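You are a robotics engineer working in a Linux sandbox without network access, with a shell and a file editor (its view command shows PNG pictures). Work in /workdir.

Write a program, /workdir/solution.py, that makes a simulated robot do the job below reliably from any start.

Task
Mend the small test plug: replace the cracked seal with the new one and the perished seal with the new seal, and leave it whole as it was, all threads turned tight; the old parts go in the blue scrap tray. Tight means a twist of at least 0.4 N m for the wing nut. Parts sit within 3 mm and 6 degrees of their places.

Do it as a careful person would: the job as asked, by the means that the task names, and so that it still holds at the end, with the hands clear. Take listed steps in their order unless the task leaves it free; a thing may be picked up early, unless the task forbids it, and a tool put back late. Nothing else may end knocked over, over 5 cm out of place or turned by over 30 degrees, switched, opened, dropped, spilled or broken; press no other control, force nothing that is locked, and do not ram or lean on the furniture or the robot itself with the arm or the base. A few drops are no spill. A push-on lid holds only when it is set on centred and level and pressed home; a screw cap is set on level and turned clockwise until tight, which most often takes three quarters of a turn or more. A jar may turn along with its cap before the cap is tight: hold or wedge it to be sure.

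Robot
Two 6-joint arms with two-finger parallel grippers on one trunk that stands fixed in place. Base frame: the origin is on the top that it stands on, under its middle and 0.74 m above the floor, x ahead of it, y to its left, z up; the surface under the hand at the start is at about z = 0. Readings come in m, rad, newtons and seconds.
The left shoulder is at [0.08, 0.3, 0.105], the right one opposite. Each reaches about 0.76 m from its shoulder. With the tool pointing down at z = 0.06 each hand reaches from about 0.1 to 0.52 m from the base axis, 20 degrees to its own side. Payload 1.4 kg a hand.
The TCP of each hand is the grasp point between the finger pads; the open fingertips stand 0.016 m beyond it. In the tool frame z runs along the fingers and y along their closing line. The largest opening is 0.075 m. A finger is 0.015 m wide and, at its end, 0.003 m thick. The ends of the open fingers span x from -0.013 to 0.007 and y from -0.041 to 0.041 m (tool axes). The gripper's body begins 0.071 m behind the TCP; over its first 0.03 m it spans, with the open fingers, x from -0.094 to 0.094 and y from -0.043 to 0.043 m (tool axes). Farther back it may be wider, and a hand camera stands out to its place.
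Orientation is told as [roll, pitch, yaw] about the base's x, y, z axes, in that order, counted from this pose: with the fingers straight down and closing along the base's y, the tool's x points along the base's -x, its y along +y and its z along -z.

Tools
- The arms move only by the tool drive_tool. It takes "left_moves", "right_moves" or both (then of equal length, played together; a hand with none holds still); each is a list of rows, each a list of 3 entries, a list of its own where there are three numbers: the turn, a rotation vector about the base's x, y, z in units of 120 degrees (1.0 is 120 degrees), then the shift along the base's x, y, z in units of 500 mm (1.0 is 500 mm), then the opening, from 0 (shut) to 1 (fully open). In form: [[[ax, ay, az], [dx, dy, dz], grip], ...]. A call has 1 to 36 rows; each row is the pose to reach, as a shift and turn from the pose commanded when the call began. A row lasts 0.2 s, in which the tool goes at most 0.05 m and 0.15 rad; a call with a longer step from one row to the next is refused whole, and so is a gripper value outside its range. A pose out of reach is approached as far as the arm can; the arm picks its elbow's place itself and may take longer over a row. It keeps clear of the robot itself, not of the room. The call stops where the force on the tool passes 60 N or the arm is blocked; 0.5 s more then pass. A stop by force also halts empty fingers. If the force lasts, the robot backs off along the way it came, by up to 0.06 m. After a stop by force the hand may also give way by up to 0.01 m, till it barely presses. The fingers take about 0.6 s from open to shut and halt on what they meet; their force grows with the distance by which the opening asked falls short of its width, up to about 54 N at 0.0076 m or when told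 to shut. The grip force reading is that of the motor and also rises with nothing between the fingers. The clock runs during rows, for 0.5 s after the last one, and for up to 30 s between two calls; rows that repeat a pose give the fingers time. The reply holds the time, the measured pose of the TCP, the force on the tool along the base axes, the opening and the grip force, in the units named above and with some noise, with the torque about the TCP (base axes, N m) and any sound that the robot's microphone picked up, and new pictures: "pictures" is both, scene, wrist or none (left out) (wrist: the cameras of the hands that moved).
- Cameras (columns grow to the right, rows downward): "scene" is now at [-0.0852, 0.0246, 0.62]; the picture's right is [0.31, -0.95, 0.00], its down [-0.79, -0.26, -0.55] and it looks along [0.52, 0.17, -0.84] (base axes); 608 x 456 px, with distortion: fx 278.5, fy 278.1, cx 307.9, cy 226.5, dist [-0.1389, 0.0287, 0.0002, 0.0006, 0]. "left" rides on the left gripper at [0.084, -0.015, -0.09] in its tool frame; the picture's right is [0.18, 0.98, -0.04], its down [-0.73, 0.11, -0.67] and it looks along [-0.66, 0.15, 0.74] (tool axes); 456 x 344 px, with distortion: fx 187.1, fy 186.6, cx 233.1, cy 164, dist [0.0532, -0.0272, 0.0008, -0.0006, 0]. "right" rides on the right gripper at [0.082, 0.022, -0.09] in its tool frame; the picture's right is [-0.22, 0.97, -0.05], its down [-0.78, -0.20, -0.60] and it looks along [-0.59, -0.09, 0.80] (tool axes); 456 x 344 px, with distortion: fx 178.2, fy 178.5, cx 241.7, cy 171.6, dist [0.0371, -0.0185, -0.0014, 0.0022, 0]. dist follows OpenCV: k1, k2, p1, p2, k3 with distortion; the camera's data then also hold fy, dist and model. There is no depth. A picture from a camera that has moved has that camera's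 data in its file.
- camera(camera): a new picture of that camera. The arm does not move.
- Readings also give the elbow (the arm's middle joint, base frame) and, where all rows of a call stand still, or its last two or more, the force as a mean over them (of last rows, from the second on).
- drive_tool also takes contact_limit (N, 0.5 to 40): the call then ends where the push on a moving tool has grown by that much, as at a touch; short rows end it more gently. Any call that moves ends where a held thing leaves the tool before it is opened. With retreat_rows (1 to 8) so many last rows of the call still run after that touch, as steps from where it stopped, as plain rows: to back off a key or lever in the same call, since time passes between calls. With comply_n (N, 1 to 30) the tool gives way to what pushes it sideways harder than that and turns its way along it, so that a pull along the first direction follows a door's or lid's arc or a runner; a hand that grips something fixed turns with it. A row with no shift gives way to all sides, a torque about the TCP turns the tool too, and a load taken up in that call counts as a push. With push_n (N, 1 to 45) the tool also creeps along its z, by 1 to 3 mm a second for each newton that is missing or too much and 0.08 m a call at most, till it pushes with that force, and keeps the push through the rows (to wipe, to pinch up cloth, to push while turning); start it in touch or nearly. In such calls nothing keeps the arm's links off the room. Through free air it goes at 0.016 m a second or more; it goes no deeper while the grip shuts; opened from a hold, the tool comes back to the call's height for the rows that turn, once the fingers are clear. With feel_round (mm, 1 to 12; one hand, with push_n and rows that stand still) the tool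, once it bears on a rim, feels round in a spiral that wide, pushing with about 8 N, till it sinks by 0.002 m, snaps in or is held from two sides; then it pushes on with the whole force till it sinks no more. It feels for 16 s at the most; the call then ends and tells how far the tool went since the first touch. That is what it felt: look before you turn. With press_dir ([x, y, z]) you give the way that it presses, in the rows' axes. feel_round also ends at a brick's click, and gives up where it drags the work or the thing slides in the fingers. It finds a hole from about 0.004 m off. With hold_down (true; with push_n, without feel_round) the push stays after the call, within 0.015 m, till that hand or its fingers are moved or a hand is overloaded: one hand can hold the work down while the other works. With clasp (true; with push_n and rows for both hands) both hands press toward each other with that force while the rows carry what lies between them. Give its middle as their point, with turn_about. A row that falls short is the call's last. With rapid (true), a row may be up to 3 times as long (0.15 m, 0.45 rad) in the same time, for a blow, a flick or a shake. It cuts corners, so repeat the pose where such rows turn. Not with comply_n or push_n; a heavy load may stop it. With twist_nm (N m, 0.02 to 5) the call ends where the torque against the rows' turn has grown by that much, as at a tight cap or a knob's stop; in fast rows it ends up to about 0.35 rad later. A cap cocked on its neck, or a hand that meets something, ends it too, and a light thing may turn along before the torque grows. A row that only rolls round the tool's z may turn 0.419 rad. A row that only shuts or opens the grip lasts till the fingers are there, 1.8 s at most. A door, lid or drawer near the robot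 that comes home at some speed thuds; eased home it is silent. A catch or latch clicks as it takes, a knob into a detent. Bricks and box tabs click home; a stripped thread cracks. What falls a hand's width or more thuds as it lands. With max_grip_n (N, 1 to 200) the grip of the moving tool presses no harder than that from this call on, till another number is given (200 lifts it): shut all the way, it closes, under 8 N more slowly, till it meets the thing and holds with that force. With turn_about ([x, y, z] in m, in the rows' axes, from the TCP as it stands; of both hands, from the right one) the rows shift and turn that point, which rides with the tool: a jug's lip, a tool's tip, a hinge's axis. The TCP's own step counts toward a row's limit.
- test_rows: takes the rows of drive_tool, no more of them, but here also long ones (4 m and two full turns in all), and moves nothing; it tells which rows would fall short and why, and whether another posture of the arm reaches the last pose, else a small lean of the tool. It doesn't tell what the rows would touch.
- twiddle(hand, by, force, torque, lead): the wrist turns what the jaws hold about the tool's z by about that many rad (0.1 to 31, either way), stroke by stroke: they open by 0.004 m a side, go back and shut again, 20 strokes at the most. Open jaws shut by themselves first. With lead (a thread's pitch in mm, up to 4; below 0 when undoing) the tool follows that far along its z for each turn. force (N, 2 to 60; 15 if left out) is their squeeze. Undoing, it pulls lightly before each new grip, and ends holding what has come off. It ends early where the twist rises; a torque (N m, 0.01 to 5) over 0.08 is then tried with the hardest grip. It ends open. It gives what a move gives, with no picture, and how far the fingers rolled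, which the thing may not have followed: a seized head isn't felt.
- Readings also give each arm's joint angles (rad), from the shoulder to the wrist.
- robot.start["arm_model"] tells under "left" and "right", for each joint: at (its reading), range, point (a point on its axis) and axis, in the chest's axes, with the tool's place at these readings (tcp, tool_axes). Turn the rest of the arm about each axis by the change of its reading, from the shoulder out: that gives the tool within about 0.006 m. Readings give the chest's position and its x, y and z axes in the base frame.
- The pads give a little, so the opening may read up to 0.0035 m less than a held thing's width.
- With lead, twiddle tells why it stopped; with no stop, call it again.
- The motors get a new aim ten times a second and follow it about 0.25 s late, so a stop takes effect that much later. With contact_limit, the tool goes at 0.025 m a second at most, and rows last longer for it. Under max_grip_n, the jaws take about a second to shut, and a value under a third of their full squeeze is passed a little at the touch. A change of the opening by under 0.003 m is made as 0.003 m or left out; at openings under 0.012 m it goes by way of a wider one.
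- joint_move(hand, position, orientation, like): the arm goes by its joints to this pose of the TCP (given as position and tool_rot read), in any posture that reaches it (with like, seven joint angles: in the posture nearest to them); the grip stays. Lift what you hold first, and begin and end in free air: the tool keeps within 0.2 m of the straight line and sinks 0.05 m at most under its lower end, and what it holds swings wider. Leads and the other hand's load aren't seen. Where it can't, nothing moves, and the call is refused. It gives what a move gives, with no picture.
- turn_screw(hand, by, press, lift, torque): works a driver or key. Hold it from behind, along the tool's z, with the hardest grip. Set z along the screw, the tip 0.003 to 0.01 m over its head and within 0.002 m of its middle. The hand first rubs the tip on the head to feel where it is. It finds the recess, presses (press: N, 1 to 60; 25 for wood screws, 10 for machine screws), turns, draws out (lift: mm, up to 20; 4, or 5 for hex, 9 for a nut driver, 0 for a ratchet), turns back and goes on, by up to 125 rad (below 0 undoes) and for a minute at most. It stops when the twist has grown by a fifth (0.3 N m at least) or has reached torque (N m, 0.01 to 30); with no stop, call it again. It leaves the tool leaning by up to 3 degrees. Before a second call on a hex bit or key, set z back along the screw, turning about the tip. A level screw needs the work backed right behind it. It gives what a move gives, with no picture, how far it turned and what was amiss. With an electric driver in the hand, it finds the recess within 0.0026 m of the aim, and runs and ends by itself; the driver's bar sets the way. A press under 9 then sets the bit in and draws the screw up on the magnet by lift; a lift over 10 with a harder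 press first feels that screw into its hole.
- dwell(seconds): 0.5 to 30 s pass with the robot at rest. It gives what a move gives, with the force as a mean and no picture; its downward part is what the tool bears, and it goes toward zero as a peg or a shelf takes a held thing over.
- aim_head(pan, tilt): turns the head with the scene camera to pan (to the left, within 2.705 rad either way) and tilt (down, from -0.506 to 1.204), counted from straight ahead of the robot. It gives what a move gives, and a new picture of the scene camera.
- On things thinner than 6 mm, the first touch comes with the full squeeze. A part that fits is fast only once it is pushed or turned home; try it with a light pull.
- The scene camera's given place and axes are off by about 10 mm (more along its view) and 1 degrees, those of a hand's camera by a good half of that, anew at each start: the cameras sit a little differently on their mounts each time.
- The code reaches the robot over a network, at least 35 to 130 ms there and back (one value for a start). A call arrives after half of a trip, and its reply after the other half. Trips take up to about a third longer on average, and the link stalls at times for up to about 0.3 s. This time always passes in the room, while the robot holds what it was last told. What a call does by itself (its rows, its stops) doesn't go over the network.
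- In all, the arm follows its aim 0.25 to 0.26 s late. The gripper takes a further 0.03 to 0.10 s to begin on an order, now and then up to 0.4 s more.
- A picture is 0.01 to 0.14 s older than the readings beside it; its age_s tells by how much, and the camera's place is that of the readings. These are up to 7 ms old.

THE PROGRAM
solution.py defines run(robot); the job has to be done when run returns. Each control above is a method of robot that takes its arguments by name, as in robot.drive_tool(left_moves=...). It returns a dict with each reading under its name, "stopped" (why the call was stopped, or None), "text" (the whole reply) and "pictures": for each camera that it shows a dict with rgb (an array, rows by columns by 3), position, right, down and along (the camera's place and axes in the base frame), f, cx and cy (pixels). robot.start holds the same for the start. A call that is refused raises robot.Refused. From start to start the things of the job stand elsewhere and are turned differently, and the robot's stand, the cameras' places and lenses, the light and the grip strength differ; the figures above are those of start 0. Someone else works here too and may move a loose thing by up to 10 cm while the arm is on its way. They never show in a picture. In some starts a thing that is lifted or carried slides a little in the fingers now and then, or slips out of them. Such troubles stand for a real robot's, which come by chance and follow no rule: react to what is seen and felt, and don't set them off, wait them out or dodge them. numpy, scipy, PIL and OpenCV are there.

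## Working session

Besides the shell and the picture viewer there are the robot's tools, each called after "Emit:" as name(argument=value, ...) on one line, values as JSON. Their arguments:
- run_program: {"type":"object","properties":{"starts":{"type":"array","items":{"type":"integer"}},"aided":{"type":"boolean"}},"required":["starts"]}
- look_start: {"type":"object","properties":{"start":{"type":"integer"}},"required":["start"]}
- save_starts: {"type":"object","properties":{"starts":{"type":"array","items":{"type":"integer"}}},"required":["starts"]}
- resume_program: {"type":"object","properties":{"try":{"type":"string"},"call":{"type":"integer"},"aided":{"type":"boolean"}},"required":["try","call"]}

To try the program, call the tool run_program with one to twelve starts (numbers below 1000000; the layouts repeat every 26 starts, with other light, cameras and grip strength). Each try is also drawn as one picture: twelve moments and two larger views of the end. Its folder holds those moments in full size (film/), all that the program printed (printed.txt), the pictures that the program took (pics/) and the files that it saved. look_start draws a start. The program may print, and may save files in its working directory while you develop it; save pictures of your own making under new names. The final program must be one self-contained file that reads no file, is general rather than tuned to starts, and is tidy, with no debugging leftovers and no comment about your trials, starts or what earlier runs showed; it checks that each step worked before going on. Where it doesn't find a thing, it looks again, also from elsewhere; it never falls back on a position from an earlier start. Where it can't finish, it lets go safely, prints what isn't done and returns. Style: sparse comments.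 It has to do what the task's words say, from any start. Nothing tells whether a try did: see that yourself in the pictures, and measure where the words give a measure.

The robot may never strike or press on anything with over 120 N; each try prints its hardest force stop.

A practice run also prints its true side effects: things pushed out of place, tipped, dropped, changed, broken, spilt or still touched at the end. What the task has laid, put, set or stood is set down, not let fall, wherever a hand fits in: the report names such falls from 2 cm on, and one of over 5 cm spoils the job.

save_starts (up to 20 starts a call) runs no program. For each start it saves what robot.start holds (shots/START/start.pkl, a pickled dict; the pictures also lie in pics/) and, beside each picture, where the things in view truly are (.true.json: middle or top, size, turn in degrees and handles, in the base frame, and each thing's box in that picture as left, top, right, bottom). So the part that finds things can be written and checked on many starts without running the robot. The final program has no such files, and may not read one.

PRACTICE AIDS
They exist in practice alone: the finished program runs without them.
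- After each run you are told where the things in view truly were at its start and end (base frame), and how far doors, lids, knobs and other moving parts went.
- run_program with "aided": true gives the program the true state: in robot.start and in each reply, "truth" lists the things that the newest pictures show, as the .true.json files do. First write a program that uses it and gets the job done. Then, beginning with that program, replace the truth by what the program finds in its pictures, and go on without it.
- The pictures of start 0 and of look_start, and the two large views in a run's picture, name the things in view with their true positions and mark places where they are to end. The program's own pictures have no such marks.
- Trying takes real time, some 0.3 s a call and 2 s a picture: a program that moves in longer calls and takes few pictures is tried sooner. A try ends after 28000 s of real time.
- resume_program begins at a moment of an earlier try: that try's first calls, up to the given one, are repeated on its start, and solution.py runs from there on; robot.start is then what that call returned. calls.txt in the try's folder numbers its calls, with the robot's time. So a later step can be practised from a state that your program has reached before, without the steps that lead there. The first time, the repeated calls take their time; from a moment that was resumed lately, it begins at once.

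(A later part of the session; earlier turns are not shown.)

```bash
cd /workdir && cat src/sight.py src/scene.py
```

```text
from survey import *


STEM = 0.123        # all sizes of the plug scale with the measured height of its stem
WING = np.array([[0.0145, 0.0015], [0.0288, 0.0175], [0.0283, 0.0305], [0.021, 0.0317], [0.0112, 0.012]])


def circle(radius, z=0.0, n=24):
    a = np.arange(n) * 2 * np.pi / n
    return np.c_[radius * np.cos(a), radius * np.sin(a), np.full(n, z)]


def disc(radius):
    return cv2.getStructuringElement(cv2.MORPH_ELLIPSE, (2 * int(radius) + 1,) * 2)


NUT = [np.vstack([circle(0.015), circle(0.015, 0.0128)]), circle(0.008, 0.0128)] + [
    np.array([[side * r, y, z] for r, z in WING for y in (-0.003, 0.003)]) for side in (-1, 1)]


def square(centre, half, cell):
    steps = np.arange(-half, half + cell / 2, cell)
    x, y = np.meshgrid(steps, steps)
    return np.dstack([x, y, 0 * x]) + centre


def sample(image, pixels):
    grid = np.clip(pixels, -1e4, 1e4).astype(np.float32)
    values = cv2.remap(image.astype(np.float32, copy=False), grid if grid.ndim == 3 else grid[None], None,
                       cv2.INTER_LINEAR)
    return values if grid.ndim == 3 else values[0]


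def climb(score, x, steps, rounds=4):
    x, steps = np.array(x, float), np.array(steps, float)
    best = score(x)
    for _ in range(rounds):
        for _ in range(12):
            before = best
            for step in np.diag(steps)[steps > 0]:
                for trial in (x + step, x - step):
                    value = score(trial)
                    if value > best:
                        x, best = trial, value
                        break
            if best == before:
                break
        steps = steps / 2
    return x, best


def peaks(image, radius, count):
    rows, columns = np.nonzero((image == cv2.dilate(image, disc(radius))) & (image > 0))
    order = np.argsort(-image[rows, columns])[:count]
    return list(zip(rows[order], columns[order]))


def meet(rays):
    """The point nearest to most of the rays, and its distance from each."""
    across = np.array([np.eye(3) - np.outer(d, d) / (d @ d) for _, d in rays])
    origins, weights = np.array([p for p, _ in rays]), np.ones(len(rays))
    for scale in (0.01, 0.005, 0.002, 0.001, 0.001):
        point = np.linalg.solve(np.einsum("n,nij->ij", weights, across),
                                np.einsum("n,nij,nj->i", weights, across, origins))
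        misses = np.linalg.norm(np.einsum("nij,nj->ni", across, point - origins), axis=1)
        weights = 1 / (1 + (misses / scale) ** 2)
    return point, misses


def red_mask(view):
    tone = tones(view.rgb, 0.6)
    _, red, green = wood_tone(view, tone)
    least = np.clip(red - 0.5 * green + 0.33, 0.22, 0.55)
    return (tone[..., 1] - 0.5 * np.maximum(tone[..., 2], 0) > least) & ~view.hidden


def redness(view):
    """From -1 to 1, with its zero on the edge of a red thing whether that stands before wood or steel."""
    _, red, green = np.exp(wood_tone(view, tones(view.rgb, 0.6)))
    R, G, B = blur(view.rgb.astype(np.float32), 0.5).transpose(2, 0, 1)
    k = np.clip((red - 1) / max(1 - 1 / green, 0.1), 0, 1)
    excess = R - G - k * (G - B) - G * max(red - 1 - k * (1 - 1 / green), 0)
    level = cv2.dilate(excess * red_mask(view), disc(2))
    full = np.maximum(level, 0.4 * cv2.dilate(level, disc(12)) + 1)
    return np.where(level > 0, np.clip(4 * excess / full - 1.6, -1, 1), -1) * ~view.hidden


def red_things(view, z):
    """Places at height z of red patches about as large as the nut."""
    mask = cv2.morphologyEx(red_mask(view).astype(np.uint8), cv2.MORPH_CLOSE, disc(3))
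    _, _, stats, middles = cv2.connectedComponentsWithStats(mask)
    places = view.on_level(middles, z)
    areas = stats[:, 4] * (view.pose.inv()(places)[:, 2] / view.lens.f[0]) ** 2
    return [place for place, area in zip(places[1:], areas[1:]) if 1e-4 < area < 4e-3 and norm(place) < 0.8]


def spot_plug(view):
    """Rough place of the plug: a red nut high above a dark, bluish plate that lies on the wood."""
    tone, wood = tones(view.rgb, 0.8), wood_mask(view)
    light, red, green = wood_tone(view, tone)
    plate = (tone[..., 1] + tone[..., 2] < min(0.12, red + green - 0.45)) & (tone[..., 0] < light + 0.1) & ~view.hidden
    best, found = 0.15, None
    for top in red_things(view, STEM):
        foot = top * [1, 1, 0]
        score = (sample(plate, view.pixels(foot + circle(0.04))).mean()
                 * sample(wood, view.pixels(foot + circle(0.105))).mean())
        if score > best:
            best, found = score, top
    return found


class Silhouette:
    def __init__(self, view, evidence, bounds, zoom=2):
        corners = view.pixels(bounds)
        self.view, self.zoom, self.origin = view, zoom, np.clip(corners.min(0), 0, view.lens.size - 2).astype(int)
        end = np.clip(corners.max(0), self.origin + 2, view.lens.size).astype(int)
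        patch = evidence[self.origin[1]:end[1], self.origin[0]:end[0]]
        self.evidence = cv2.resize(patch.astype(np.float32), None, fx=zoom, fy=zoom)

    def match(self, solids, fills=(1,)):
        """Evidence inside the outline of convex solids, and the area of that outline."""
        mask = np.zeros(self.evidence.shape, np.uint8)
        for solid, fill in zip(solids, fills):
            pixels = (self.view.pixels(solid) - self.origin + 0.5) * self.zoom - 0.5
            cv2.fillConvexPoly(mask, cv2.convexHull(np.clip(pixels * 16, -1e5, 1e5).astype(np.int32)), fill, 8, 4)
        return np.array([(self.evidence * mask).sum(), mask.sum() + 1.0])


def fit_nut(views, guess, scale, steps, any_turn=True):
    """Pose of the nut's foot, moved from the guess along those of its own axes that have a step, and its fit."""
    bounds = guess(UP * 0.015) + box(*[(-1, 1)] * 3) * (0.04 + 3 * max(steps[:3]))
    outlines = [Silhouette(view, redness(view), bounds) for view in views]

    def posed(x):
        return guess @ Pose(rotv([x[3], x[4], 0.0]) @ rz(x[5]), x[:3])

    def match(x):
        solids = [posed(x)(solid * scale) for solid in NUT]
        return sum(outline.match(solids, fills=(1, 0, 1, 1)) for outline in outlines)

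    turns = np.arange(-1.5, 1.6, 0.2) if any_turn else [0.0]
    start = max((np.r_[np.zeros(5), turn] for turn in turns), key=lambda x: match(x)[0])
    x, score = climb(lambda x: match(x)[0], start, steps, 5)
    return posed(x), score / match(x)[1]


def fit_tray(view, plug, size):
    """Pose and size of the blue tray, and how much of it is in view; None if it isn't there."""
    tone = tones(view.rgb, 0.8)
    warmth, wood = tone[..., 1] + tone[..., 2], wood_tone(view, tone)[1:].sum()
    stand = plug * [1, 1, 0] + np.vstack([circle(0.08), circle(0.03, plug[2])])
    beside = ~view.outline(stand)
    blue = beside & (warmth < 0.3 * wood - 0.38)
    seen = blue | (beside & ~view.hidden)
    bare = seen & (warmth > 0.6 * wood)
    count, labels = cv2.connectedComponents(cv2.morphologyEx(blue.astype(np.uint8), cv2.MORPH_OPEN, disc(1)))

    def solid(x, grown=0.0):
        return Pose(rz(x[2]), [*x[:2], 0.0])(box((-0.5, 0.5), (-0.5, 0.5), (0, 1)) * [*x[3:] + grown, 0.03])

    best, found = 0.0, None
    for patch in (labels == label for label in range(1, count)):
        floor = view.on_level(np.argwhere(patch)[::5, ::-1], 0.01)
        if len(floor) < 50:
            continue
        middle, extent, _ = cv2.minAreaRect(floor[:, :2].astype(np.float32))
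        if min(extent) < 0.06 or max(extent) > 0.35 or norm(np.abs(middle) - [0.06, 0.3]) > 0.7:
            continue
        outline = Silhouette(view, 1.0 * patch - bare - 0.1 * seen,
                             np.r_[middle, 0.0] + box((-0.2, 0.2), (-0.2, 0.2), (0, 0.03)), 1)

        def score(x):
            return outline.match([solid(x)])[0] / patch.sum() - 20 * norm(x[3:] - size) ** 2

        starts = [climb(score, np.r_[middle, turn, size], [0.015, 0.015, 0.2, 0, 0], 1) for turn in np.arange(0, 3, 0.52)]
        x, _ = climb(score, max(starts, key=lambda start: start[1])[0], [0.006, 0.006, 0.06, 0.006, 0.006])
        inside, around = (view.outline(solid(x, grown)) for grown in (0.0, 0.06))
        marks = Pose(rz(x[2]), [*x[:2], 0.0])(box(*[np.linspace(-0.5, 0.5, 9)] * 2, (1,)) * [*x[3:], 0.015])
        share = sample(seen, view.pixels(marks)).mean()
        quality = inside[patch].mean() * patch[inside & seen].mean() * share
        if (quality > max(best, 0.35) and inside[patch].mean() > 0.8 and norm(x[3:] - size) < 0.03
                and bare[around & ~inside].sum() > 0.62 * seen[around & ~inside].sum()):
            best, found = quality, (Pose(rz(x[2]), [*x[:2], 0.0]), x[3:], share)
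    return found


def find_bore(view, top, half):
    """The dark bore in the bright end of the stem, taken to lie at the height of top."""
    cell, scale = 0.0004, top[2] / STEM
    grid = square(top, half + 20 * cell, cell)
    image = sample(np.log(view.rgb[..., :2].mean(2) + 25), view.pixels(grid))
    r = np.linalg.norm(square(np.zeros(3), 17 * cell, cell), axis=2) / scale
    bore, rim = r < 0.0032, (r > 0.004) & (r < 0.0062)
    contrast = cv2.filter2D(image, -1, (rim / rim.sum() - bore / bore.sum()).astype(np.float32))[20:-20, 20:-20]
    return grid[20:-20, 20:-20].reshape(-1, 3)[contrast.argmax()], float(contrast.max())


class Rings:
    """Finds rings of any colour in one picture by their edges. A ring's pose is that of its foot."""

    def __init__(self, view, covered=False):
        self.view, self.tone = view, tones(view.rgb, 0.5)
        self.wood = wood_tone(view, self.tone)
        self.light = np.log(blur(view.rgb.astype(np.float32), 0.7) + 20)
        self.open = cv2.erode((~(view.hidden | covered)).astype(np.float32), disc(1), borderValue=0)
        self.slopes = [cv2.Sobel(self.light, -1, *order, scale=0.125) for order in ((1, 0), (0, 1))]

    def score(self, pose, part, squash=0.0):
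        eye = pose.inv()(self.view.pose.p)
        rim, foot = circle(part.radius, part.height - part.chamfer, 48), circle(part.radius, part.chamfer, 48)
        mouth, throat = circle(part.hole, part.height), circle(part.hole)
        facing = np.clip((foot[:, :2] @ eye[:2] / part.radius - part.radius) / (0.2 * norm(eye)), 0, 1)
        through = np.linalg.norm((throat + (eye - throat) * part.height / eye[2])[:, :2], axis=1) < part.hole
        weights = np.r_[1 - 0.6 * facing, 0.8 * facing, np.ones(len(mouth)), 0.8 * through]
        points = np.vstack([rim, foot, mouth, throat])
        ahead = points + 0.02 * np.cross(UP, points)
        if squash:
            points, ahead = (p + squash * p * [0.35, -0.5, 0] / np.hypot(p[:, :1], p[:, 1:2]) for p in (points, ahead))
        pixels = self.view.pixels(pose(points))
        along = self.view.pixels(pose(ahead)) - pixels
        along /= np.linalg.norm(along, axis=1, keepdims=True) + 1e-9
        du, dv = (sample(slope, pixels) for slope in self.slopes)
        edge = np.linalg.norm(du * along[:, 1:] - dv * along[:, :1], axis=1)
        clutter = np.linalg.norm(du * along[:, :1] + dv * along[:, 1:], axis=1)
        seen = sample(self.open, pixels)
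        return float(np.average(seen * edge / (edge + clutter + 0.07) + (1 - seen) * 0.3, weights=weights))

    def fit(self, guess, part, steps, squash=0.0):
        def posed(x):
            return guess @ Pose().nudged(x)

        x, score = climb(lambda x: self.score(posed(x), part, squash), np.zeros(6), steps)
        return posed(x), score

    def search(self, centre, half, part, count=8):
        """Level rings round a place, the clearest first."""
        cell = 0.0015 if half < 0.25 else 0.002
        grid = square(centre + UP * part.height, half + 0.035, cell)
        pixels = self.view.pixels(grid)
        image = blur(sample(self.light, pixels), 0.7)
        dx, dy = (cv2.Sobel(image, -1, *order, scale=0.125) for order in ((1, 0), (0, 1)))
        weight = cv2.erode(sample(self.open, pixels), disc(3)) / ((dx * dx + dy * dy).sum(2) + 0.004)
        x, y, _ = square(np.zeros(3), 0.03, cell).transpose(2, 0, 1)
        r, angle = np.hypot(x, y), 2 * np.arctan2(y, x)
        kernel = np.exp(-((r - part.radius) / 0.002) ** 2) + np.exp(-((r - part.hole) / 0.002) ** 2)
        votes = (cv2.filter2D((dx * dx - dy * dy).sum(2) * weight, -1, kernel * np.cos(angle))
                 + cv2.filter2D(2 * (dx * dy).sum(2) * weight, -1, kernel * np.sin(angle)))
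        votes[np.abs(grid - centre)[..., :2].max(2) > half] = 0
        found = [self.fit(Pose(p=grid[peak] - UP * part.height), part, [0.002, 0.002, 0, 0, 0, 0])
                 for peak in peaks(votes, 0.008 / cell, count)]
        found.sort(key=lambda ring: -ring[1])
        return [ring for i, ring in enumerate(found) if all(norm(ring[0].p - o.p) > 0.03 for o, _ in found[:i])]

    def _tones(self, points):
        pixels = self.view.pixels(points)
        seen = sample(self.open, pixels) > 0.9
        return sample(self.tone, pixels)[seen] if seen.sum() > 5 else np.tile(self.wood, (6, 1))

    def kind(self, pose, part):
        """Tells the rings apart by the colour and the cracks of the top face."""
        face = self._tones(pose(circle(0.72 * part.radius, part.height, 120)))
        around = np.median(self._tones(pose(circle(1.7 * part.radius, n=36)))[:, 0])
        _, redder, yellower = np.median(face, 0) - self.wood
        _, cracks = ndimage.label(ndimage.grey_closing(face[:, 0], 9, mode="wrap") - face[:, 0] > 0.3)
        if yellower > -0.4 * self.wood[2] and redder > -0.1 and np.median(face[:, 0]) > around - 0.35:
            return "spacer"
        if cracks >= 2 or redder > 0.04:
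            return "old seal"
        return "plate" if np.percentile(face[:, 0], 85) > around + 0.1 else "new seal"
from sight import *


class Bench:
    """A map of the bench: where wood was seen, where tall things stand, and the tray."""

    CELL = 0.004
    GRID = square(np.array([0.2, 0.0, 0.0]), 0.7, CELL)[:, 100:]

    def __init__(self):
        self.wood = np.zeros(self.GRID.shape[:2], bool)
        self.room = np.zeros(self.wood.shape, np.float32)
        self.from_tall = np.ones(self.wood.shape, np.float32)
        self.plug = self.tray = None
        self.tray_size = np.array([0.163, 0.118])

    def at(self, layer, points):
        cells = np.round((np.asarray(points) - self.GRID[0, 0]) / self.CELL).astype(int)
        return layer[np.clip(cells[..., 1], 0, layer.shape[0] - 1), np.clip(cells[..., 0], 0, layer.shape[1] - 1)]

    def depth(self, mask):
        return cv2.distanceTransform(mask.astype(np.uint8), cv2.DIST_L2, 5) * self.CELL

    def plan(self, view, mask, z=0.0):
        return sample(mask, view.pixels(self.GRID + UP * z)) > 0.5

    def near(self, point, distance):
        return np.linalg.norm(self.GRID[..., :2] - point[:2], axis=2) < distance

    def note_wood(self, view):
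        wood = self.plan(view, wood_mask(view)) & self.near(view.pose.p, 1.6 * view.pose.p[2])
        self.wood |= cv2.morphologyEx(wood.astype(np.uint8), cv2.MORPH_CLOSE, disc(2)) > 0
        self.room = self.depth(self.wood)

    def note_tall(self, view):
        """Large patches that are neither wood, plug nor tray count as tall."""
        seen, tray = self.plan(view, ~view.hidden), self.from_tray(self.GRID) < 0.03
        other = seen & ~self.plan(view, cv2.dilate(wood_mask(view), disc(2))) & ~tray
        seen = (self.depth(seen) > 0.015) | (~seen & (self.wood | tray))
        behind = view.on_level(view.pixels(self.plug), 0.0)
        other &= ~self.near(self.plug, 0.085) & ~self.near(behind, 0.04)
        other = other[tuple(ndimage.distance_transform_edt(~seen, return_distances=False, return_indices=True))]
        other = cv2.morphologyEx(other.astype(np.uint8), cv2.MORPH_CLOSE, disc(2))
        tall = (cv2.dilate(cv2.erode(other, disc(13)), disc(20)) & other) > 0
        self.from_tall = self.depth(~tall) - self.depth(tall)

    def note_tray(self, *views):
        """Keeps the tray's place from the view that shows most of it; tells whether any does."""
        fits = [fit for fit in (fit_tray(view, self.plug, self.tray_size) for view in views) if fit]
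        if fits:
            self.tray, size, share = max(fits, key=lambda fit: fit[2])
            if share > 0.85:
                self.tray_size = (self.tray_size + size) / 2
        return bool(fits)

    def from_tray(self, points):
        """Distance from the tray's wall, below zero inside it."""
        if self.tray is None:
            return np.ones(points.shape[:-1])
        beyond = np.abs(self.tray.inv()(points)[..., :2]) - self.tray_size / 2
        return np.linalg.norm(np.maximum(beyond, 0), axis=-1) + np.minimum(beyond.max(-1), 0)


def robot_mask(view, arms):
    """Where the mast and the arms are in a picture of the scene camera."""
    ball = np.vstack([circle(1.0, n=8), circle(0.7, 0.7, 8), circle(0.7, -0.7, 8)])
    limbs = [(np.zeros(3), np.array([-0.1, 0.0, 0.45]), 0.04)]
    for links in arms:
        limbs += [(a, b, 0.05 + 0.06 * a[2]) for a, b in zip(links[:-2], links[1:-1])]
        limbs.append((links[-2], (links[-2] + 2 * links[-1]) / 3, 0.07))
    return np.any([view.outline(np.vstack([a + r * ball, b + r * ball])) for a, b, r in limbs], 0)
```

```bash
cd /workdir && cat src/arm.py
```

```text
from survey import *


HOLD = np.array([0.0, 0.0, 0.012])      # where the axis of a held part passes between the pads


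class Trouble(Exception):
    """The job can't go on."""


class Slipped(Trouble):
    """A step failed and may be tried again."""


class Rig:
    """The robot with its newest readings."""

    def __init__(self, robot):
        self.robot, self.state = robot, dict(robot.start)

    def call(self, control, **arguments):
        reply = getattr(self.robot, control)(**arguments)
        self.state.update(reply)
        return reply


def grasp(point, yaw, tilt):
    """Tool pose with upright pads round a point; the fingers lean forward by tilt."""
    R = rz(yaw) @ rotv([0.0, -tilt, 0.0]) @ DOWN
    return Pose(R, point - R @ HOLD)


def heading(pose):
    return np.arctan2(-pose.R[0, 1], pose.R[1, 1])


def tip_depth(tilt):
    return 0.0044 * np.cos(tilt) + 0.007 * abs(np.sin(tilt))


def raised(pose, height):
    return Pose(pose.R, pose.p + UP * height)


class Arm:
    def __init__(self, rig, name):
        self.rig, self.name = rig, name
        self.chain = Chain(rig.state["arm_model"][name], np.array(rig.state["chest position"]) * UP)
        picture = rig.call("camera", camera=name)["pictures"][name]
        self.survey = Survey(self.chain, self.reading.inv() @ camera_pose(picture))
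        self.command, self.opening = self.reading, 1.0

    def read(self, key):
        return np.array(self.rig.state[f"{self.name}_{key}"])

    @property
    def reading(self):
        return Pose(Rotation.from_euler("xyz", self.read("tool_rot")).as_matrix() @ DOWN, self.read("position"))

    @property
    def q(self):
        return self.read("joint angles")[self.chain.use]

    @property
    def gap(self):
        return float(self.read("finger_gap"))

    @property
    def pose(self):
        return self.survey.tool(self.q)

    def azimuth(self, point):
        return np.arctan2(point[1] - self.chain.foot[1], point[0] - self.chain.foot[0])

    def radius(self, points):
        return np.linalg.norm(points[..., :2] - self.chain.foot, axis=-1)

    def polar(self, radius, azimuth, z):
        return np.r_[self.chain.foot + radius * np.array([np.cos(azimuth), np.sin(azimuth)]), z]

    def solve(self, pose):
        """Joint readings for a pose, whatever their limits; None beyond the arm's length."""
        azimuth = self.azimuth(pose.p)
        roll = wrap(azimuth - heading(pose)) * (self.chain.axes[5] @ self.chain.tool.R[:, 2])
        q = np.array([azimuth * self.chain.axes[0, 2], 0.2, 1.5, 1.2, np.pi / 2, roll])
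        goal = self.survey.base.inv() @ pose
        for _ in range(25):
            tool, J = self.chain.forward(q)
            error = goal.minus(tool)
            if np.abs(error).max() < 1e-4:
                return q - self.survey.x[6:12]
            step = np.linalg.solve(J.T @ J + 1e-5 * np.eye(6), J.T @ error)
            q = q + step / max(1.0, np.abs(step).max() / 0.4)
        return None

    def beyond(self, pose, margin=0.03):
        """How far a pose would take the joints past their limits."""
        q = self.solve(pose)
        if q is None:
            return 0.3
        return float(np.maximum(self.chain.limits[:, 0] - q, q - self.chain.limits[:, 1]).max() + margin)

    def leaned(self, pose, most=0.9):
        """The pose, leaning outward as far as the wrist needs; None if that isn't enough."""
        point, azimuth, lean = pose(HOLD), self.azimuth(pose.p), 0.0
        while lean <= most:
            R = rotv([lean * np.sin(azimuth), -lean * np.cos(azimuth), 0.0]) @ pose.R
            excess = self.beyond(Pose(R, point - R @ HOLD))
            if excess <= 0:
                return Pose(R, point - R @ HOLD)
            lean += 0.5 * excess + 0.004
        return None

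    def _motor_pose(self, pose):
        q = self.solve(pose)
        if q is None:
            raise Slipped("a pose is out of reach")
        return self.chain.forward(q)[0]

    def _rows(self, poses):
        steps = [pose.minus(self.command) for pose in poses]
        rows = [[(d[3:] / np.radians(120)).tolist(), (d[:3] / 0.5).tolist(), self.opening] for d in steps]
        return {f"{self.name}_moves": rows}

    def _play(self, poses, pace=0.03, **options):
        """Runs through poses as the motors read them; tells why it stopped, if it did."""
        rows, last = [], self.command
        for pose in poses:
            d = pose.minus(last)
            n = max(1, int(np.ceil(max(norm(d[:3]) / pace, norm(d[3:]) / 0.145))))
            rows += [last.nudged(d * i / n) for i in range(1, n + 1)]
            last = pose
        while rows:
            reply = self.rig.call("drive_tool", **self._rows(rows[:36]), **options)
            stop = reply["stopped"] or ("out of reach" if "out of reach" in reply["text"] else None)
            self.command, done = rows[:36][-1], 36
            if stop:
                self.command = self.reading
                if "left the tool" not in stop:
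                    return stop
                # A light grip sets this stop off as well; the next look at the fingers tells.
                done = 1 + int(np.argmin([norm(row.minus(self.command) * [5, 5, 5, 1, 1, 1]) for row in rows[:36]]))
                done = min(done, max(len(rows) - 1, 1))
            rows = rows[done:]
        return None

    def follow(self, poses, **options):
        return self._play([self._motor_pose(pose) for pose in poses], **options)

    def swing(self, angles):
        stop = self._play([self.chain.forward(q)[0] for q in angles], pace=0.04)
        if stop:
            raise Slipped(stop)

    def move(self, pose, pace=0.015, within=None):
        """Goes in a straight line, then creeps to within a distance; returns what is left to go."""
        goal = self._motor_pose(pose)
        stop = self._play([goal], pace)
        for _ in range(4 if within else 0):
            error = goal.minus(self.reading)
            if stop or norm(error[:3]) < within or norm(self.command.p - goal.p) > 0.012:
                break
            stop = self._play([self.command.nudged(np.r_[np.clip(0.9 * error[:3], -0.005, 0.005),
                                                         np.clip(0.5 * error[3:], -0.03, 0.03)])])
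        if stop:
            raise Slipped(stop)
        left = goal.p - self.reading.p
        if within and norm(left) < 0.002:
            self.command = goal     # what was added to the command is the arm's sag here
        return left

    def grip(self, gap, force=200.0):
        self.opening = float(np.clip(gap / SPAN, 0, 1))
        self._play([self.command] * 2, max_grip_n=force)

    def admits(self, pose, waiting=False):
        """Whether the robot lets the hand go there, clear of its own body; a waiting arm gets room later."""
        above = self.leaned(grasp(self.polar(0.28, self.azimuth(pose.p), 0.12), self.azimuth(pose.p), 0.0))
        reply = self.rig.call("test_rows", **self._rows([self._motor_pose(p) for p in (above, pose)]))
        return "fall short" not in reply["text"] or (waiting and "other arm" in reply["text"])

    def look(self, free=True, load=None):
        self._play([self.command])
        view = View(self.rig.call("camera", camera=self.name)["pictures"][self.name])
        view.q, view.gap, view.free = self.q, self.gap, free
        view.hidden = hand_mask(view, self.survey.mount, view.gap, 0.0015 if self.survey.settled else 0.006)
        if load is not None:
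            view.hidden |= view.lens.outline(self.survey.mount.inv()(load))
        self.survey.place(view)
        view.tool = view.pose @ self.survey.mount.inv()
        return view

    def links(self):
        """Points along the arm, from its foot to the TCP."""
        joints = self.chain.joints(self.q)
        return np.vstack([np.r_[self.chain.foot, 0.0], joints, self.reading.p])
```

```bash
cd /workdir && cat src/hands.py
```

```text
from scene import *
from arm import *


class Part:
    """A part of the plug; its seat is the height of its foot on the plug."""

    SIZES = {"nut": (0.015, 0.032), "plate": (0.0248, 0.01), "spacer": (0.0238, 0.01),
             "old seal": (0.025, 0.01245), "new seal": (0.025, 0.01245)}

    def __init__(self, name, kind, seat, scale, fitted=True):
        self.name, self.kind, self.seat, self.fitted = name, kind, seat * scale, fitted
        self.radius, self.height = np.array(self.SIZES[kind]) * scale
        self.soft, self.hole = kind.endswith("seal"), 0.0097 * scale
        self.chamfer = (0.002 if self.soft else 0.0005) * scale
        self.squash = 0.005 if self.soft else 0.0
        self.pose = None        # where it was last seen lying loose


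class Hands:
    """Finds, picks up, carries and sets down the loose parts."""

    TILTS = (0.0, 0.15, 0.3, 0.45, -0.2, -0.4)
    # Balls (x, y, z, radius) that cover the hand behind its fingertips.
    BODY = np.array([[x, 0.0, -0.105, 0.043] for x in (-0.05, -0.01)] + [[0.085, 0.0, -0.1, 0.03]]
                    + [[x, side * y, z, r] for side in (-1, 1)
                       for x, y, z, r in ((-0.005, 0.042, -0.018, 0.01), (-0.015, 0.048, -0.045, 0.017),
                                          (-0.04, 0.04, -0.08, 0.025))])

    def __init__(self, robot):
        self.rig = Rig(robot)
        self.arms = [Arm(self.rig, name) for name in ("left", "right")]
        self.homes = {arm: arm.azimuth(arm.pose.p) for arm in self.arms}
        self.bench, self.parts = Bench(), []
        self.scale, self.plug_top = 1.0, 0.155
        self.arm = self.held = self.in_hand = self.looked_in_hand = None

    # Moving about

    def clearance(self, poses, gap, ignore=None):
        """Distance of the hand from known things, and from places that are only better avoided."""
        tips = [[0.0, side * (gap / 2 + 0.002), 0.011, 0.005] for side in (-1, 1)]
        load = [[*p, 0.012] for p in self.in_hand(circle(0.017, 0.01, 6))] if self.held else []
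        balls = np.vstack([tips + load, self.BODY])
        points, r = np.array([pose(balls[:, :3]) for pose in poses]), balls[:, 3]
        z, bench = points[..., 2], self.bench

        def outside(distance, top):
            return np.where((distance > 0) & (z > top), np.hypot(distance, z - top), np.maximum(distance, z - top)) - r

        def column(centre, radius, top):
            return outside(np.linalg.norm(points[..., :2] - centre[:2], axis=2) - radius, top)

        hard = [column(bench.plug, 0.03, self.plug_top), outside(np.abs(bench.from_tray(points)), 0.032),
                np.where(r > 0.02, z - r, 1.0)]
        hard += [column(part.pose.p, 0.028, part.pose.p[2] + part.height) for part in self.parts
                 if part.pose and not part.fitted and part not in (ignore, self.held)]
        soft = [column(bench.plug, 0.07, 0.008), 0.25 * (bench.at(bench.from_tall, points) - r + 0.3 * z) + 0.012]
        soft += [np.linalg.norm(points - other.pose.p - UP * 0.1, axis=2) - r - 0.11
                 for other in self.arms if norm(other.pose.p - poses[0].p) > 0.1 and other is not self.arm]
        return np.min(hard, (0, 2)), np.min(soft, (0, 2))

    def travel(self, goal):
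        """Swings the hand to a pose by the lowest way that keeps clear of things."""
        arm = self.arm
        start, goal = arm.pose, arm.leaned(goal)
        if goal is None:
            raise Slipped("a place is out of reach")
        ways = [[goal]]
        low = max(start.p[2], goal.p[2])
        for z in [low] + [z for z in (0.11, 0.17, 0.205) if z > low + 0.005]:
            ways.append([arm.leaned(raised(pose, z - pose.p[2])) for pose in (start, goal)] + [goal])
        middle = (arm.azimuth(start.p) + arm.azimuth(goal.p)) / 2
        ways += [[ways[1][0], arm.leaned(grasp(arm.polar(0.22, middle, low), middle, 0.0)), ways[1][1], goal]]
        best = None
        for way in ways:
            if any(pose is None for pose in way):
                continue
            corners = [arm.q] + [arm.solve(pose) for pose in way]
            angles = np.vstack([np.linspace(a, b, int(np.abs((b - a) / [0.08, 0.1, 0.1, 0.12, 0.12, 0.12]).max()) + 2)[1:]
                                for a, b in zip(corners, corners[1:])])
            hard, soft = self.clearance([arm.survey.tool(q) for q in angles], arm.gap)
            cost = len(angles) + (np.maximum(0.025 - hard, 0) ** 2 / 3e-5 + np.maximum(0.02 - soft, 0) ** 2 / 1e-4).sum()
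            cost += 1000 * (hard < 0.002).sum()
            if best is None or cost < best[0]:
                best = cost, angles
        arm.swing(best[1])

    def home(self, arm):
        return arm.leaned(grasp(arm.polar(0.19, self.homes[arm], 0.18), self.homes[arm], 0.0))

    def rest(self):
        if self.arm:
            self.travel(self.home(self.arm))

    def use(self, arm):
        if arm is not self.arm:
            self.rest()
            self.arm = arm
        if not arm.survey.settled:
            self.survey()

    def look(self):
        """A view past whatever the hand holds."""
        load = self.in_hand(np.vstack([circle(0.031, z) for z in (-0.002, self.held.height + 0.002)])) if self.held else None
        return self.arm.look(load=load)

    def look_from(self, point, roll=0.0, tilt=0.0):
        self.travel(grasp(point, self.arm.azimuth(point) + roll, tilt))
        return self.look()

    def scene(self, pan=0.1):
        view = View(self.rig.call("aim_head", pan=pan, tilt=1.0)["pictures"]["scene"])
        view.hidden = robot_mask(view, [arm.links() for arm in self.arms])
        return view

    def survey(self, target=None):
        """Calibrates the arm from views of bare wood, then from views round a target, which it returns."""
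        arm, bench = self.arm, self.bench
        bare = cv2.blur(bench.wood.astype(np.float32), (41, 41)) + np.minimum(bench.from_tall - 0.1, 0) * 5
        bare -= 3 * np.abs(arm.radius(bench.GRID) - 0.27) + 0.5 * np.abs(bench.GRID[..., 1] - 0.7 * arm.chain.foot[1])
        bare[bench.near(bench.plug, 0.18) | (bench.GRID[..., 0] < 0.15) | (arm.radius(bench.GRID) < 0.23)] = -9
        spot = bench.GRID.reshape(-1, 3)[bare.argmax()]
        for z in (0.18, 0.125, 0.065):
            self.look_from(spot + UP * z)
        centre, z = (spot, 0.15) if target is None else (target, 0.18)
        radius, azimuth = arm.radius(centre), arm.azimuth(centre)
        views = [self.look_from(arm.polar(max(radius - back, 0.19), azimuth, z), roll)
                 for back, roll in ((0.06, 0.0), (0.02, 0.8), (0.01, 1.5), (0.01, 0.0), (0.02, -0.8), (0.01, -1.5))]
        arm.survey.settle()
        dbg("survey", arm.name, spot, arm.survey.x * np.r_[[1e3] * 3, [57.3] * 9, 1e3, 57.3, 57.3], [v.agreed for v in arm.survey.views], len(arm.survey.tips))
        return views

    # Finding

    def sight(self, view, part, half):
        """The likeliest pose of a loose part in a view, and the doubt about it."""
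        near = part.pose.p * [1, 1, 0] if part.pose else np.array([0.3, 0.0, 0.0])
        if part.kind == "nut":
            places = [p for p in red_things(view, 0.015) if norm(p - near) < 1.4 * half]
            found = [(*fit_nut([view], Pose(p=p * [1, 1, 0]), self.scale, [0.003, 0.003, 0, 0, 0, 0.1]), "nut")
                     for p in sorted(places, key=lambda p: norm(p - near))[:4]]
        else:
            rings = Rings(view)
            found = [(pose, score, rings.kind(pose, part))
                     for pose, score in rings.search(near, half, part, 8 if half < 0.2 else 20)]
        on_plug = view.outline(self.bench.plug * [1, 1, 0] + np.vstack([circle(0.02, 0.02), circle(0.02, 0.105 * self.scale)]))
        best = None, np.inf
        for pose, score, kind in found:
            taken = any(o is not part and o.pose and not o.fitted and norm((o.pose.p - pose.p)[:2]) < 0.035
                        for o in self.parts)
            if score < 0.42 or taken or sample(on_plug, view.pixels(pose.p[None] + UP * 0.01))[0] > 0.5:
                continue
            wood = sample(wood_mask(view) | view.hidden, view.pixels(pose(circle(0.045)))).mean()
            doubt = 2 * max(0.6 - score, 0) + 0.3 * max(0.5 - wood, 0) + 0.25 * (kind != part.kind)
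            doubt += 0.3 * (self.bench.at(self.bench.from_tall, pose.p) < -0.03)
            if part.pose:
                doubt += norm(pose.p - near) - 0.25 * (norm(pose.p - near) < 0.006)
            dbg("   sight", part.name, pose.p * 1e3, score, kind, float(wood), float(doubt))
            if doubt < best[1]:
                best = pose, doubt
        return best

    def outlooks(self, near=None):
        """Views from more and more places."""
        if near is not None and self.arm.radius(near) < 0.5:
            for roll in (0.0, 1.2, -1.2):
                radius = np.clip(self.arm.radius(near), 0.22, 0.42)
                yield self.look_from(self.arm.polar(radius, self.arm.azimuth(near), 0.175), roll)
        self.rest()
        yield self.scene()
        for arm in sorted(self.arms, key=lambda arm: arm is not self.arm)[:1 if self.held else 2]:
            for radius, turn in ((0.24, 0.0), (0.24, 0.9), (0.38, 0.9), (0.4, 0.45), (0.4, 0.0), (0.35, -0.45)):
                point = arm.polar(radius, -turn * np.sign(arm.chain.foot[1]), 0.175)
                if self.bench.at(self.bench.from_tall, point) > 0.04:
                    self.use(arm)
                    yield self.look_from(point)
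        self.rest()
        yield self.scene(0.6)
        yield self.scene(-0.5)

    def search(self, part):
        best = None, 0.5
        for view in self.outlooks(part.pose.p if part.pose else None):
            best = min(best, self.sight(view, part, 0.5), key=lambda sighting: sighting[1])
            if best[1] < 0.24:
                break
        if best[0] is None:
            raise Trouble(f"the {part.name} can't be found")
        part.pose = best[0]

    # Gripping

    def plan_grip(self, arm, part, tilts):
        """The best way for an arm to grip a loose part: its cost, the tool's pose and its tilt."""
        foot, azimuth = part.pose.p, arm.azimuth(part.pose.p)
        rolls = np.arange(-2.0, 2.01, 0.4)
        if part.kind == "nut":
            roll = wrap(np.arctan2(part.pose.R[1, 0], part.pose.R[0, 0]) - azimuth, np.pi)
            rolls = [roll, roll - np.pi * np.sign(roll)]
        options = []
        for tilt in tilts:
            for roll in rolls:
                pose = grasp(foot + UP * (0.0015 + tip_depth(tilt)), azimuth + roll, tilt)
                hard, soft = np.min(self.clearance([pose, raised(pose, 0.04)], 0.068, part), 1)
                cost = 0.15 * abs(roll) + 0.5 * abs(tilt) + 40 * max(0.02 - hard, 0) + 20 * max(0.02 - soft, 0)
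                options.append((cost + 2 * (hard < 0.003), pose, tilt))
        for cost, pose, tilt in sorted(options, key=lambda option: option[0]) if arm.radius(foot) < 0.66 else []:
            if max(arm.beyond(pose), arm.beyond(raised(pose, 0.025))) <= 0 and arm.admits(pose, arm is not self.arm):
                return cost + 3 * max(arm.radius(foot) - 0.45, 0), pose, tilt
        return np.inf, None, None

    def close_on(self, part, pose):
        """Grips the part that lies at a pose between the fingers."""
        arm = self.arm
        if part.soft:
            arm.grip(2 * part.radius - part.squash, 20.0)
        else:
            arm.grip(0.0, 30.0)
        view = arm.look(free=False)
        in_hand = view.tool.inv() @ pose
        if part.kind != "nut":
            in_hand = view.tool.inv() @ Pose(rz(heading(view.tool)), pose.p)
        elif in_hand.R[1, 1] < 0:
            in_hand = in_hand @ Pose(rz(np.pi))
        in_hand.p[1] = 0.0
        self.held, self.in_hand = part, in_hand
        self.looked_in_hand = self.see_held(view, in_hand)
        dbg("   closed", part.name, arm.gap * 1e3, arm.read("finger_force"), in_hand.p * 1e3, self.looked_in_hand.p * 1e3)

    def see_held(self, view, guess):
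        """The pose of the held part in the tool's frame."""
        part, steps = self.held, [0.0015, 0.0005, 0.0015, 0, 0.04, 0]
        squash = max(2 * part.radius - view.gap, 0.0) * part.soft
        if part.kind == "nut":
            pose, score = fit_nut([view], view.tool @ guess, self.scale, steps[:5] + [0.04], any_turn=False)
        else:
            rings = Rings(view)
            starts = [guess @ Pose(p=[x, 0, z]) for x, z in ((0, 0), (0, -0.003), (0, -0.006), (0, 0.003), (0, 0.006))]
            pose, score = max((rings.fit(view.tool @ start, part, steps, squash) for start in starts),
                              key=lambda fit: fit[1])
        dbg("   held", part.name, score, (view.tool.inv() @ pose).minus(guess) * np.repeat([1e3, 57.3], 3), view.gap * 1e3, self.arm.read("finger_force"))
        felt = self.arm.read("finger_force") > 1.0 if part.soft else abs(view.gap - 2 * part.radius) < 0.005
        if not felt and (score < 0.42 or not part.soft):
            self.held, part.pose = None, Pose(p=view.tool(HOLD) * [1, 1, 0])
            raise Slipped(f"the {part.name} isn't in the hand")
        return view.tool.inv() @ pose if score > 0.36 else guess

    def check_held(self):
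        """Follows any slide of the held part; returns the view and how far it slid."""
        view = self.arm.look()
        seen = self.see_held(view, self.looked_in_hand)
        marks = circle(0.02, 0.005, 4)
        moved = view.pixels(view.tool(seen(marks))) - view.pixels(view.tool(self.looked_in_hand(marks)))
        slide = np.linalg.norm(moved, axis=1).max() / view.lens.f[0] * norm(view.pose.p - view.tool(HOLD))
        if slide > 0.0012:
            dbg("   SLID", slide * 1e3)
            self.in_hand, self.looked_in_hand = seen @ self.looked_in_hand.inv() @ self.in_hand, seen
        return view, slide

    def holding_at(self, foot, roll=0.0):
        """The tool's pose that holds the part level, with its foot at a point."""
        return Pose(rz(self.arm.azimuth(foot) + roll), foot) @ self.in_hand.inv()

    def rise(self, height):
        self.arm.move(self.arm.leaned(raised(self.arm.pose, height)) or self.arm.pose, 0.01)

    def let_go(self, pose):
        part = self.held
        self.arm.grip(2 * part.radius + 0.01)
        self.held, part.pose = None, pose

    def pick_up(self, part, arm, tilts):
        """Lifts a loose part, with this arm and one of these tilts if it can; tells whether it could."""
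        if part.pose is None:
            self.search(part)
        for _ in range(10):
            holder, (cost, pose, tilt) = arm, self.plan_grip(arm, part, tilts)
            if cost > 1.2:
                for other in self.arms:
                    plan = self.plan_grip(other, part, self.TILTS)
                    if plan[0] + 0.3 < cost:
                        holder, (cost, pose, tilt) = other, plan
            if pose is None:
                raise Trouble(f"the {part.name} is out of reach")
            dbg("pick", part.name, holder.name, part.pose.p * 1e3, cost, tilt, wrap(heading(pose) - holder.azimuth(pose.p)))
            if holder is not self.arm:
                self.use(holder)
                continue
            holder.grip(0.068)
            self.travel(raised(pose, 0.045))
            seen, doubt = self.sight(holder.look(), part, 0.14)
            if doubt > 0.24:
                self.search(part)
                continue
            shift, part.pose, before = seen.p - part.pose.p, seen, part.pose
            turn = wrap(logr(seen.R @ before.R.T)[2], np.pi) * (part.kind == "nut")
            if norm(shift) > 0.012 or abs(turn) > 0.12:
                continue
            pose = grasp(pose(HOLD) + shift, heading(pose) + turn, tilt)
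            holder.move(raised(pose, 0.022))
            blocked = holder.move(pose, 0.008, within=0.001)[2] < -0.005
            seen, doubt = self.sight(holder.look(free=False), part, 0.02)
            if not blocked and seen and norm(seen.p - part.pose.p) < 0.004:
                self.close_on(part, seen)
                self.rise(0.04)
                self.check_held()
                return holder is arm and tilt in tilts
            self.rise(0.045)
        raise Trouble(f"the {part.name} can't be gripped")

    def free_spots(self, taker):
        """Bare places where the working arm can leave a part for the taker, the best first."""
        bench = self.bench
        grid, cost = bench.GRID, 60 * np.maximum(0.055 - bench.room, 0) + 15 * np.maximum(0.1 - bench.from_tall, 0)
        away = np.linalg.norm(grid[..., :2] - bench.plug[:2], axis=2)
        cost += 2 * away + 60 * np.maximum(0.135 - away, 0) + 60 * np.maximum(0.075 - bench.from_tray(grid), 0)
        cost += 30 * np.maximum(0.14 - grid[..., 0], 0)
        for arm in {self.arm, taker}:
            cost += 30 * np.maximum(0.215 - arm.radius(grid), 0) + 15 * np.maximum(arm.radius(grid) - 0.38, 0)
        for part in self.parts:
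            if part.pose and not part.fitted and part is not self.held:
                cost += 80 * np.maximum(0.09 - np.linalg.norm(grid[..., :2] - part.pose.p[:2], axis=2), 0)
        for _ in range(12):
            spot = grid.reshape(-1, 3)[cost.argmin()]
            dbg("   spot", spot * 1e3, float(cost.min()))
            cost[bench.near(spot, 0.025)] = np.inf
            yield spot

    def lower(self, foot, roll):
        """Lowers the held part onto a level place under it and lets go, unless something is in the way."""
        self.check_held()
        pose = self.arm.leaned(self.holding_at(foot, roll))
        if pose is None or self.arm.move(pose, 0.006, within=0.0012)[2] < -0.006:
            self.rise(0.03)
            return False
        self.let_go(Pose(rz(self.arm.azimuth(foot) + roll), foot))
        self.rise(0.045)
        return True

    def set_down(self, taker):
        arm, part = self.arm, self.held
        for spot in self.free_spots(taker):
            for roll in (0.0, 0.8, -0.8):
                pose = self.holding_at(spot, roll)
                if arm.beyond(pose) <= 0 and arm.admits(pose):
                    self.travel(raised(pose, 0.035))
                    if not self.lower(spot, roll):
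                        break
                    seen, doubt = self.sight(arm.look(), part, 0.05)
                    if doubt > 0.24:
                        raise Slipped(f"the {part.name} isn't where it was set down")
                    part.pose = seen
                    return
        raise Trouble(f"there is no room for the {part.name}")
```

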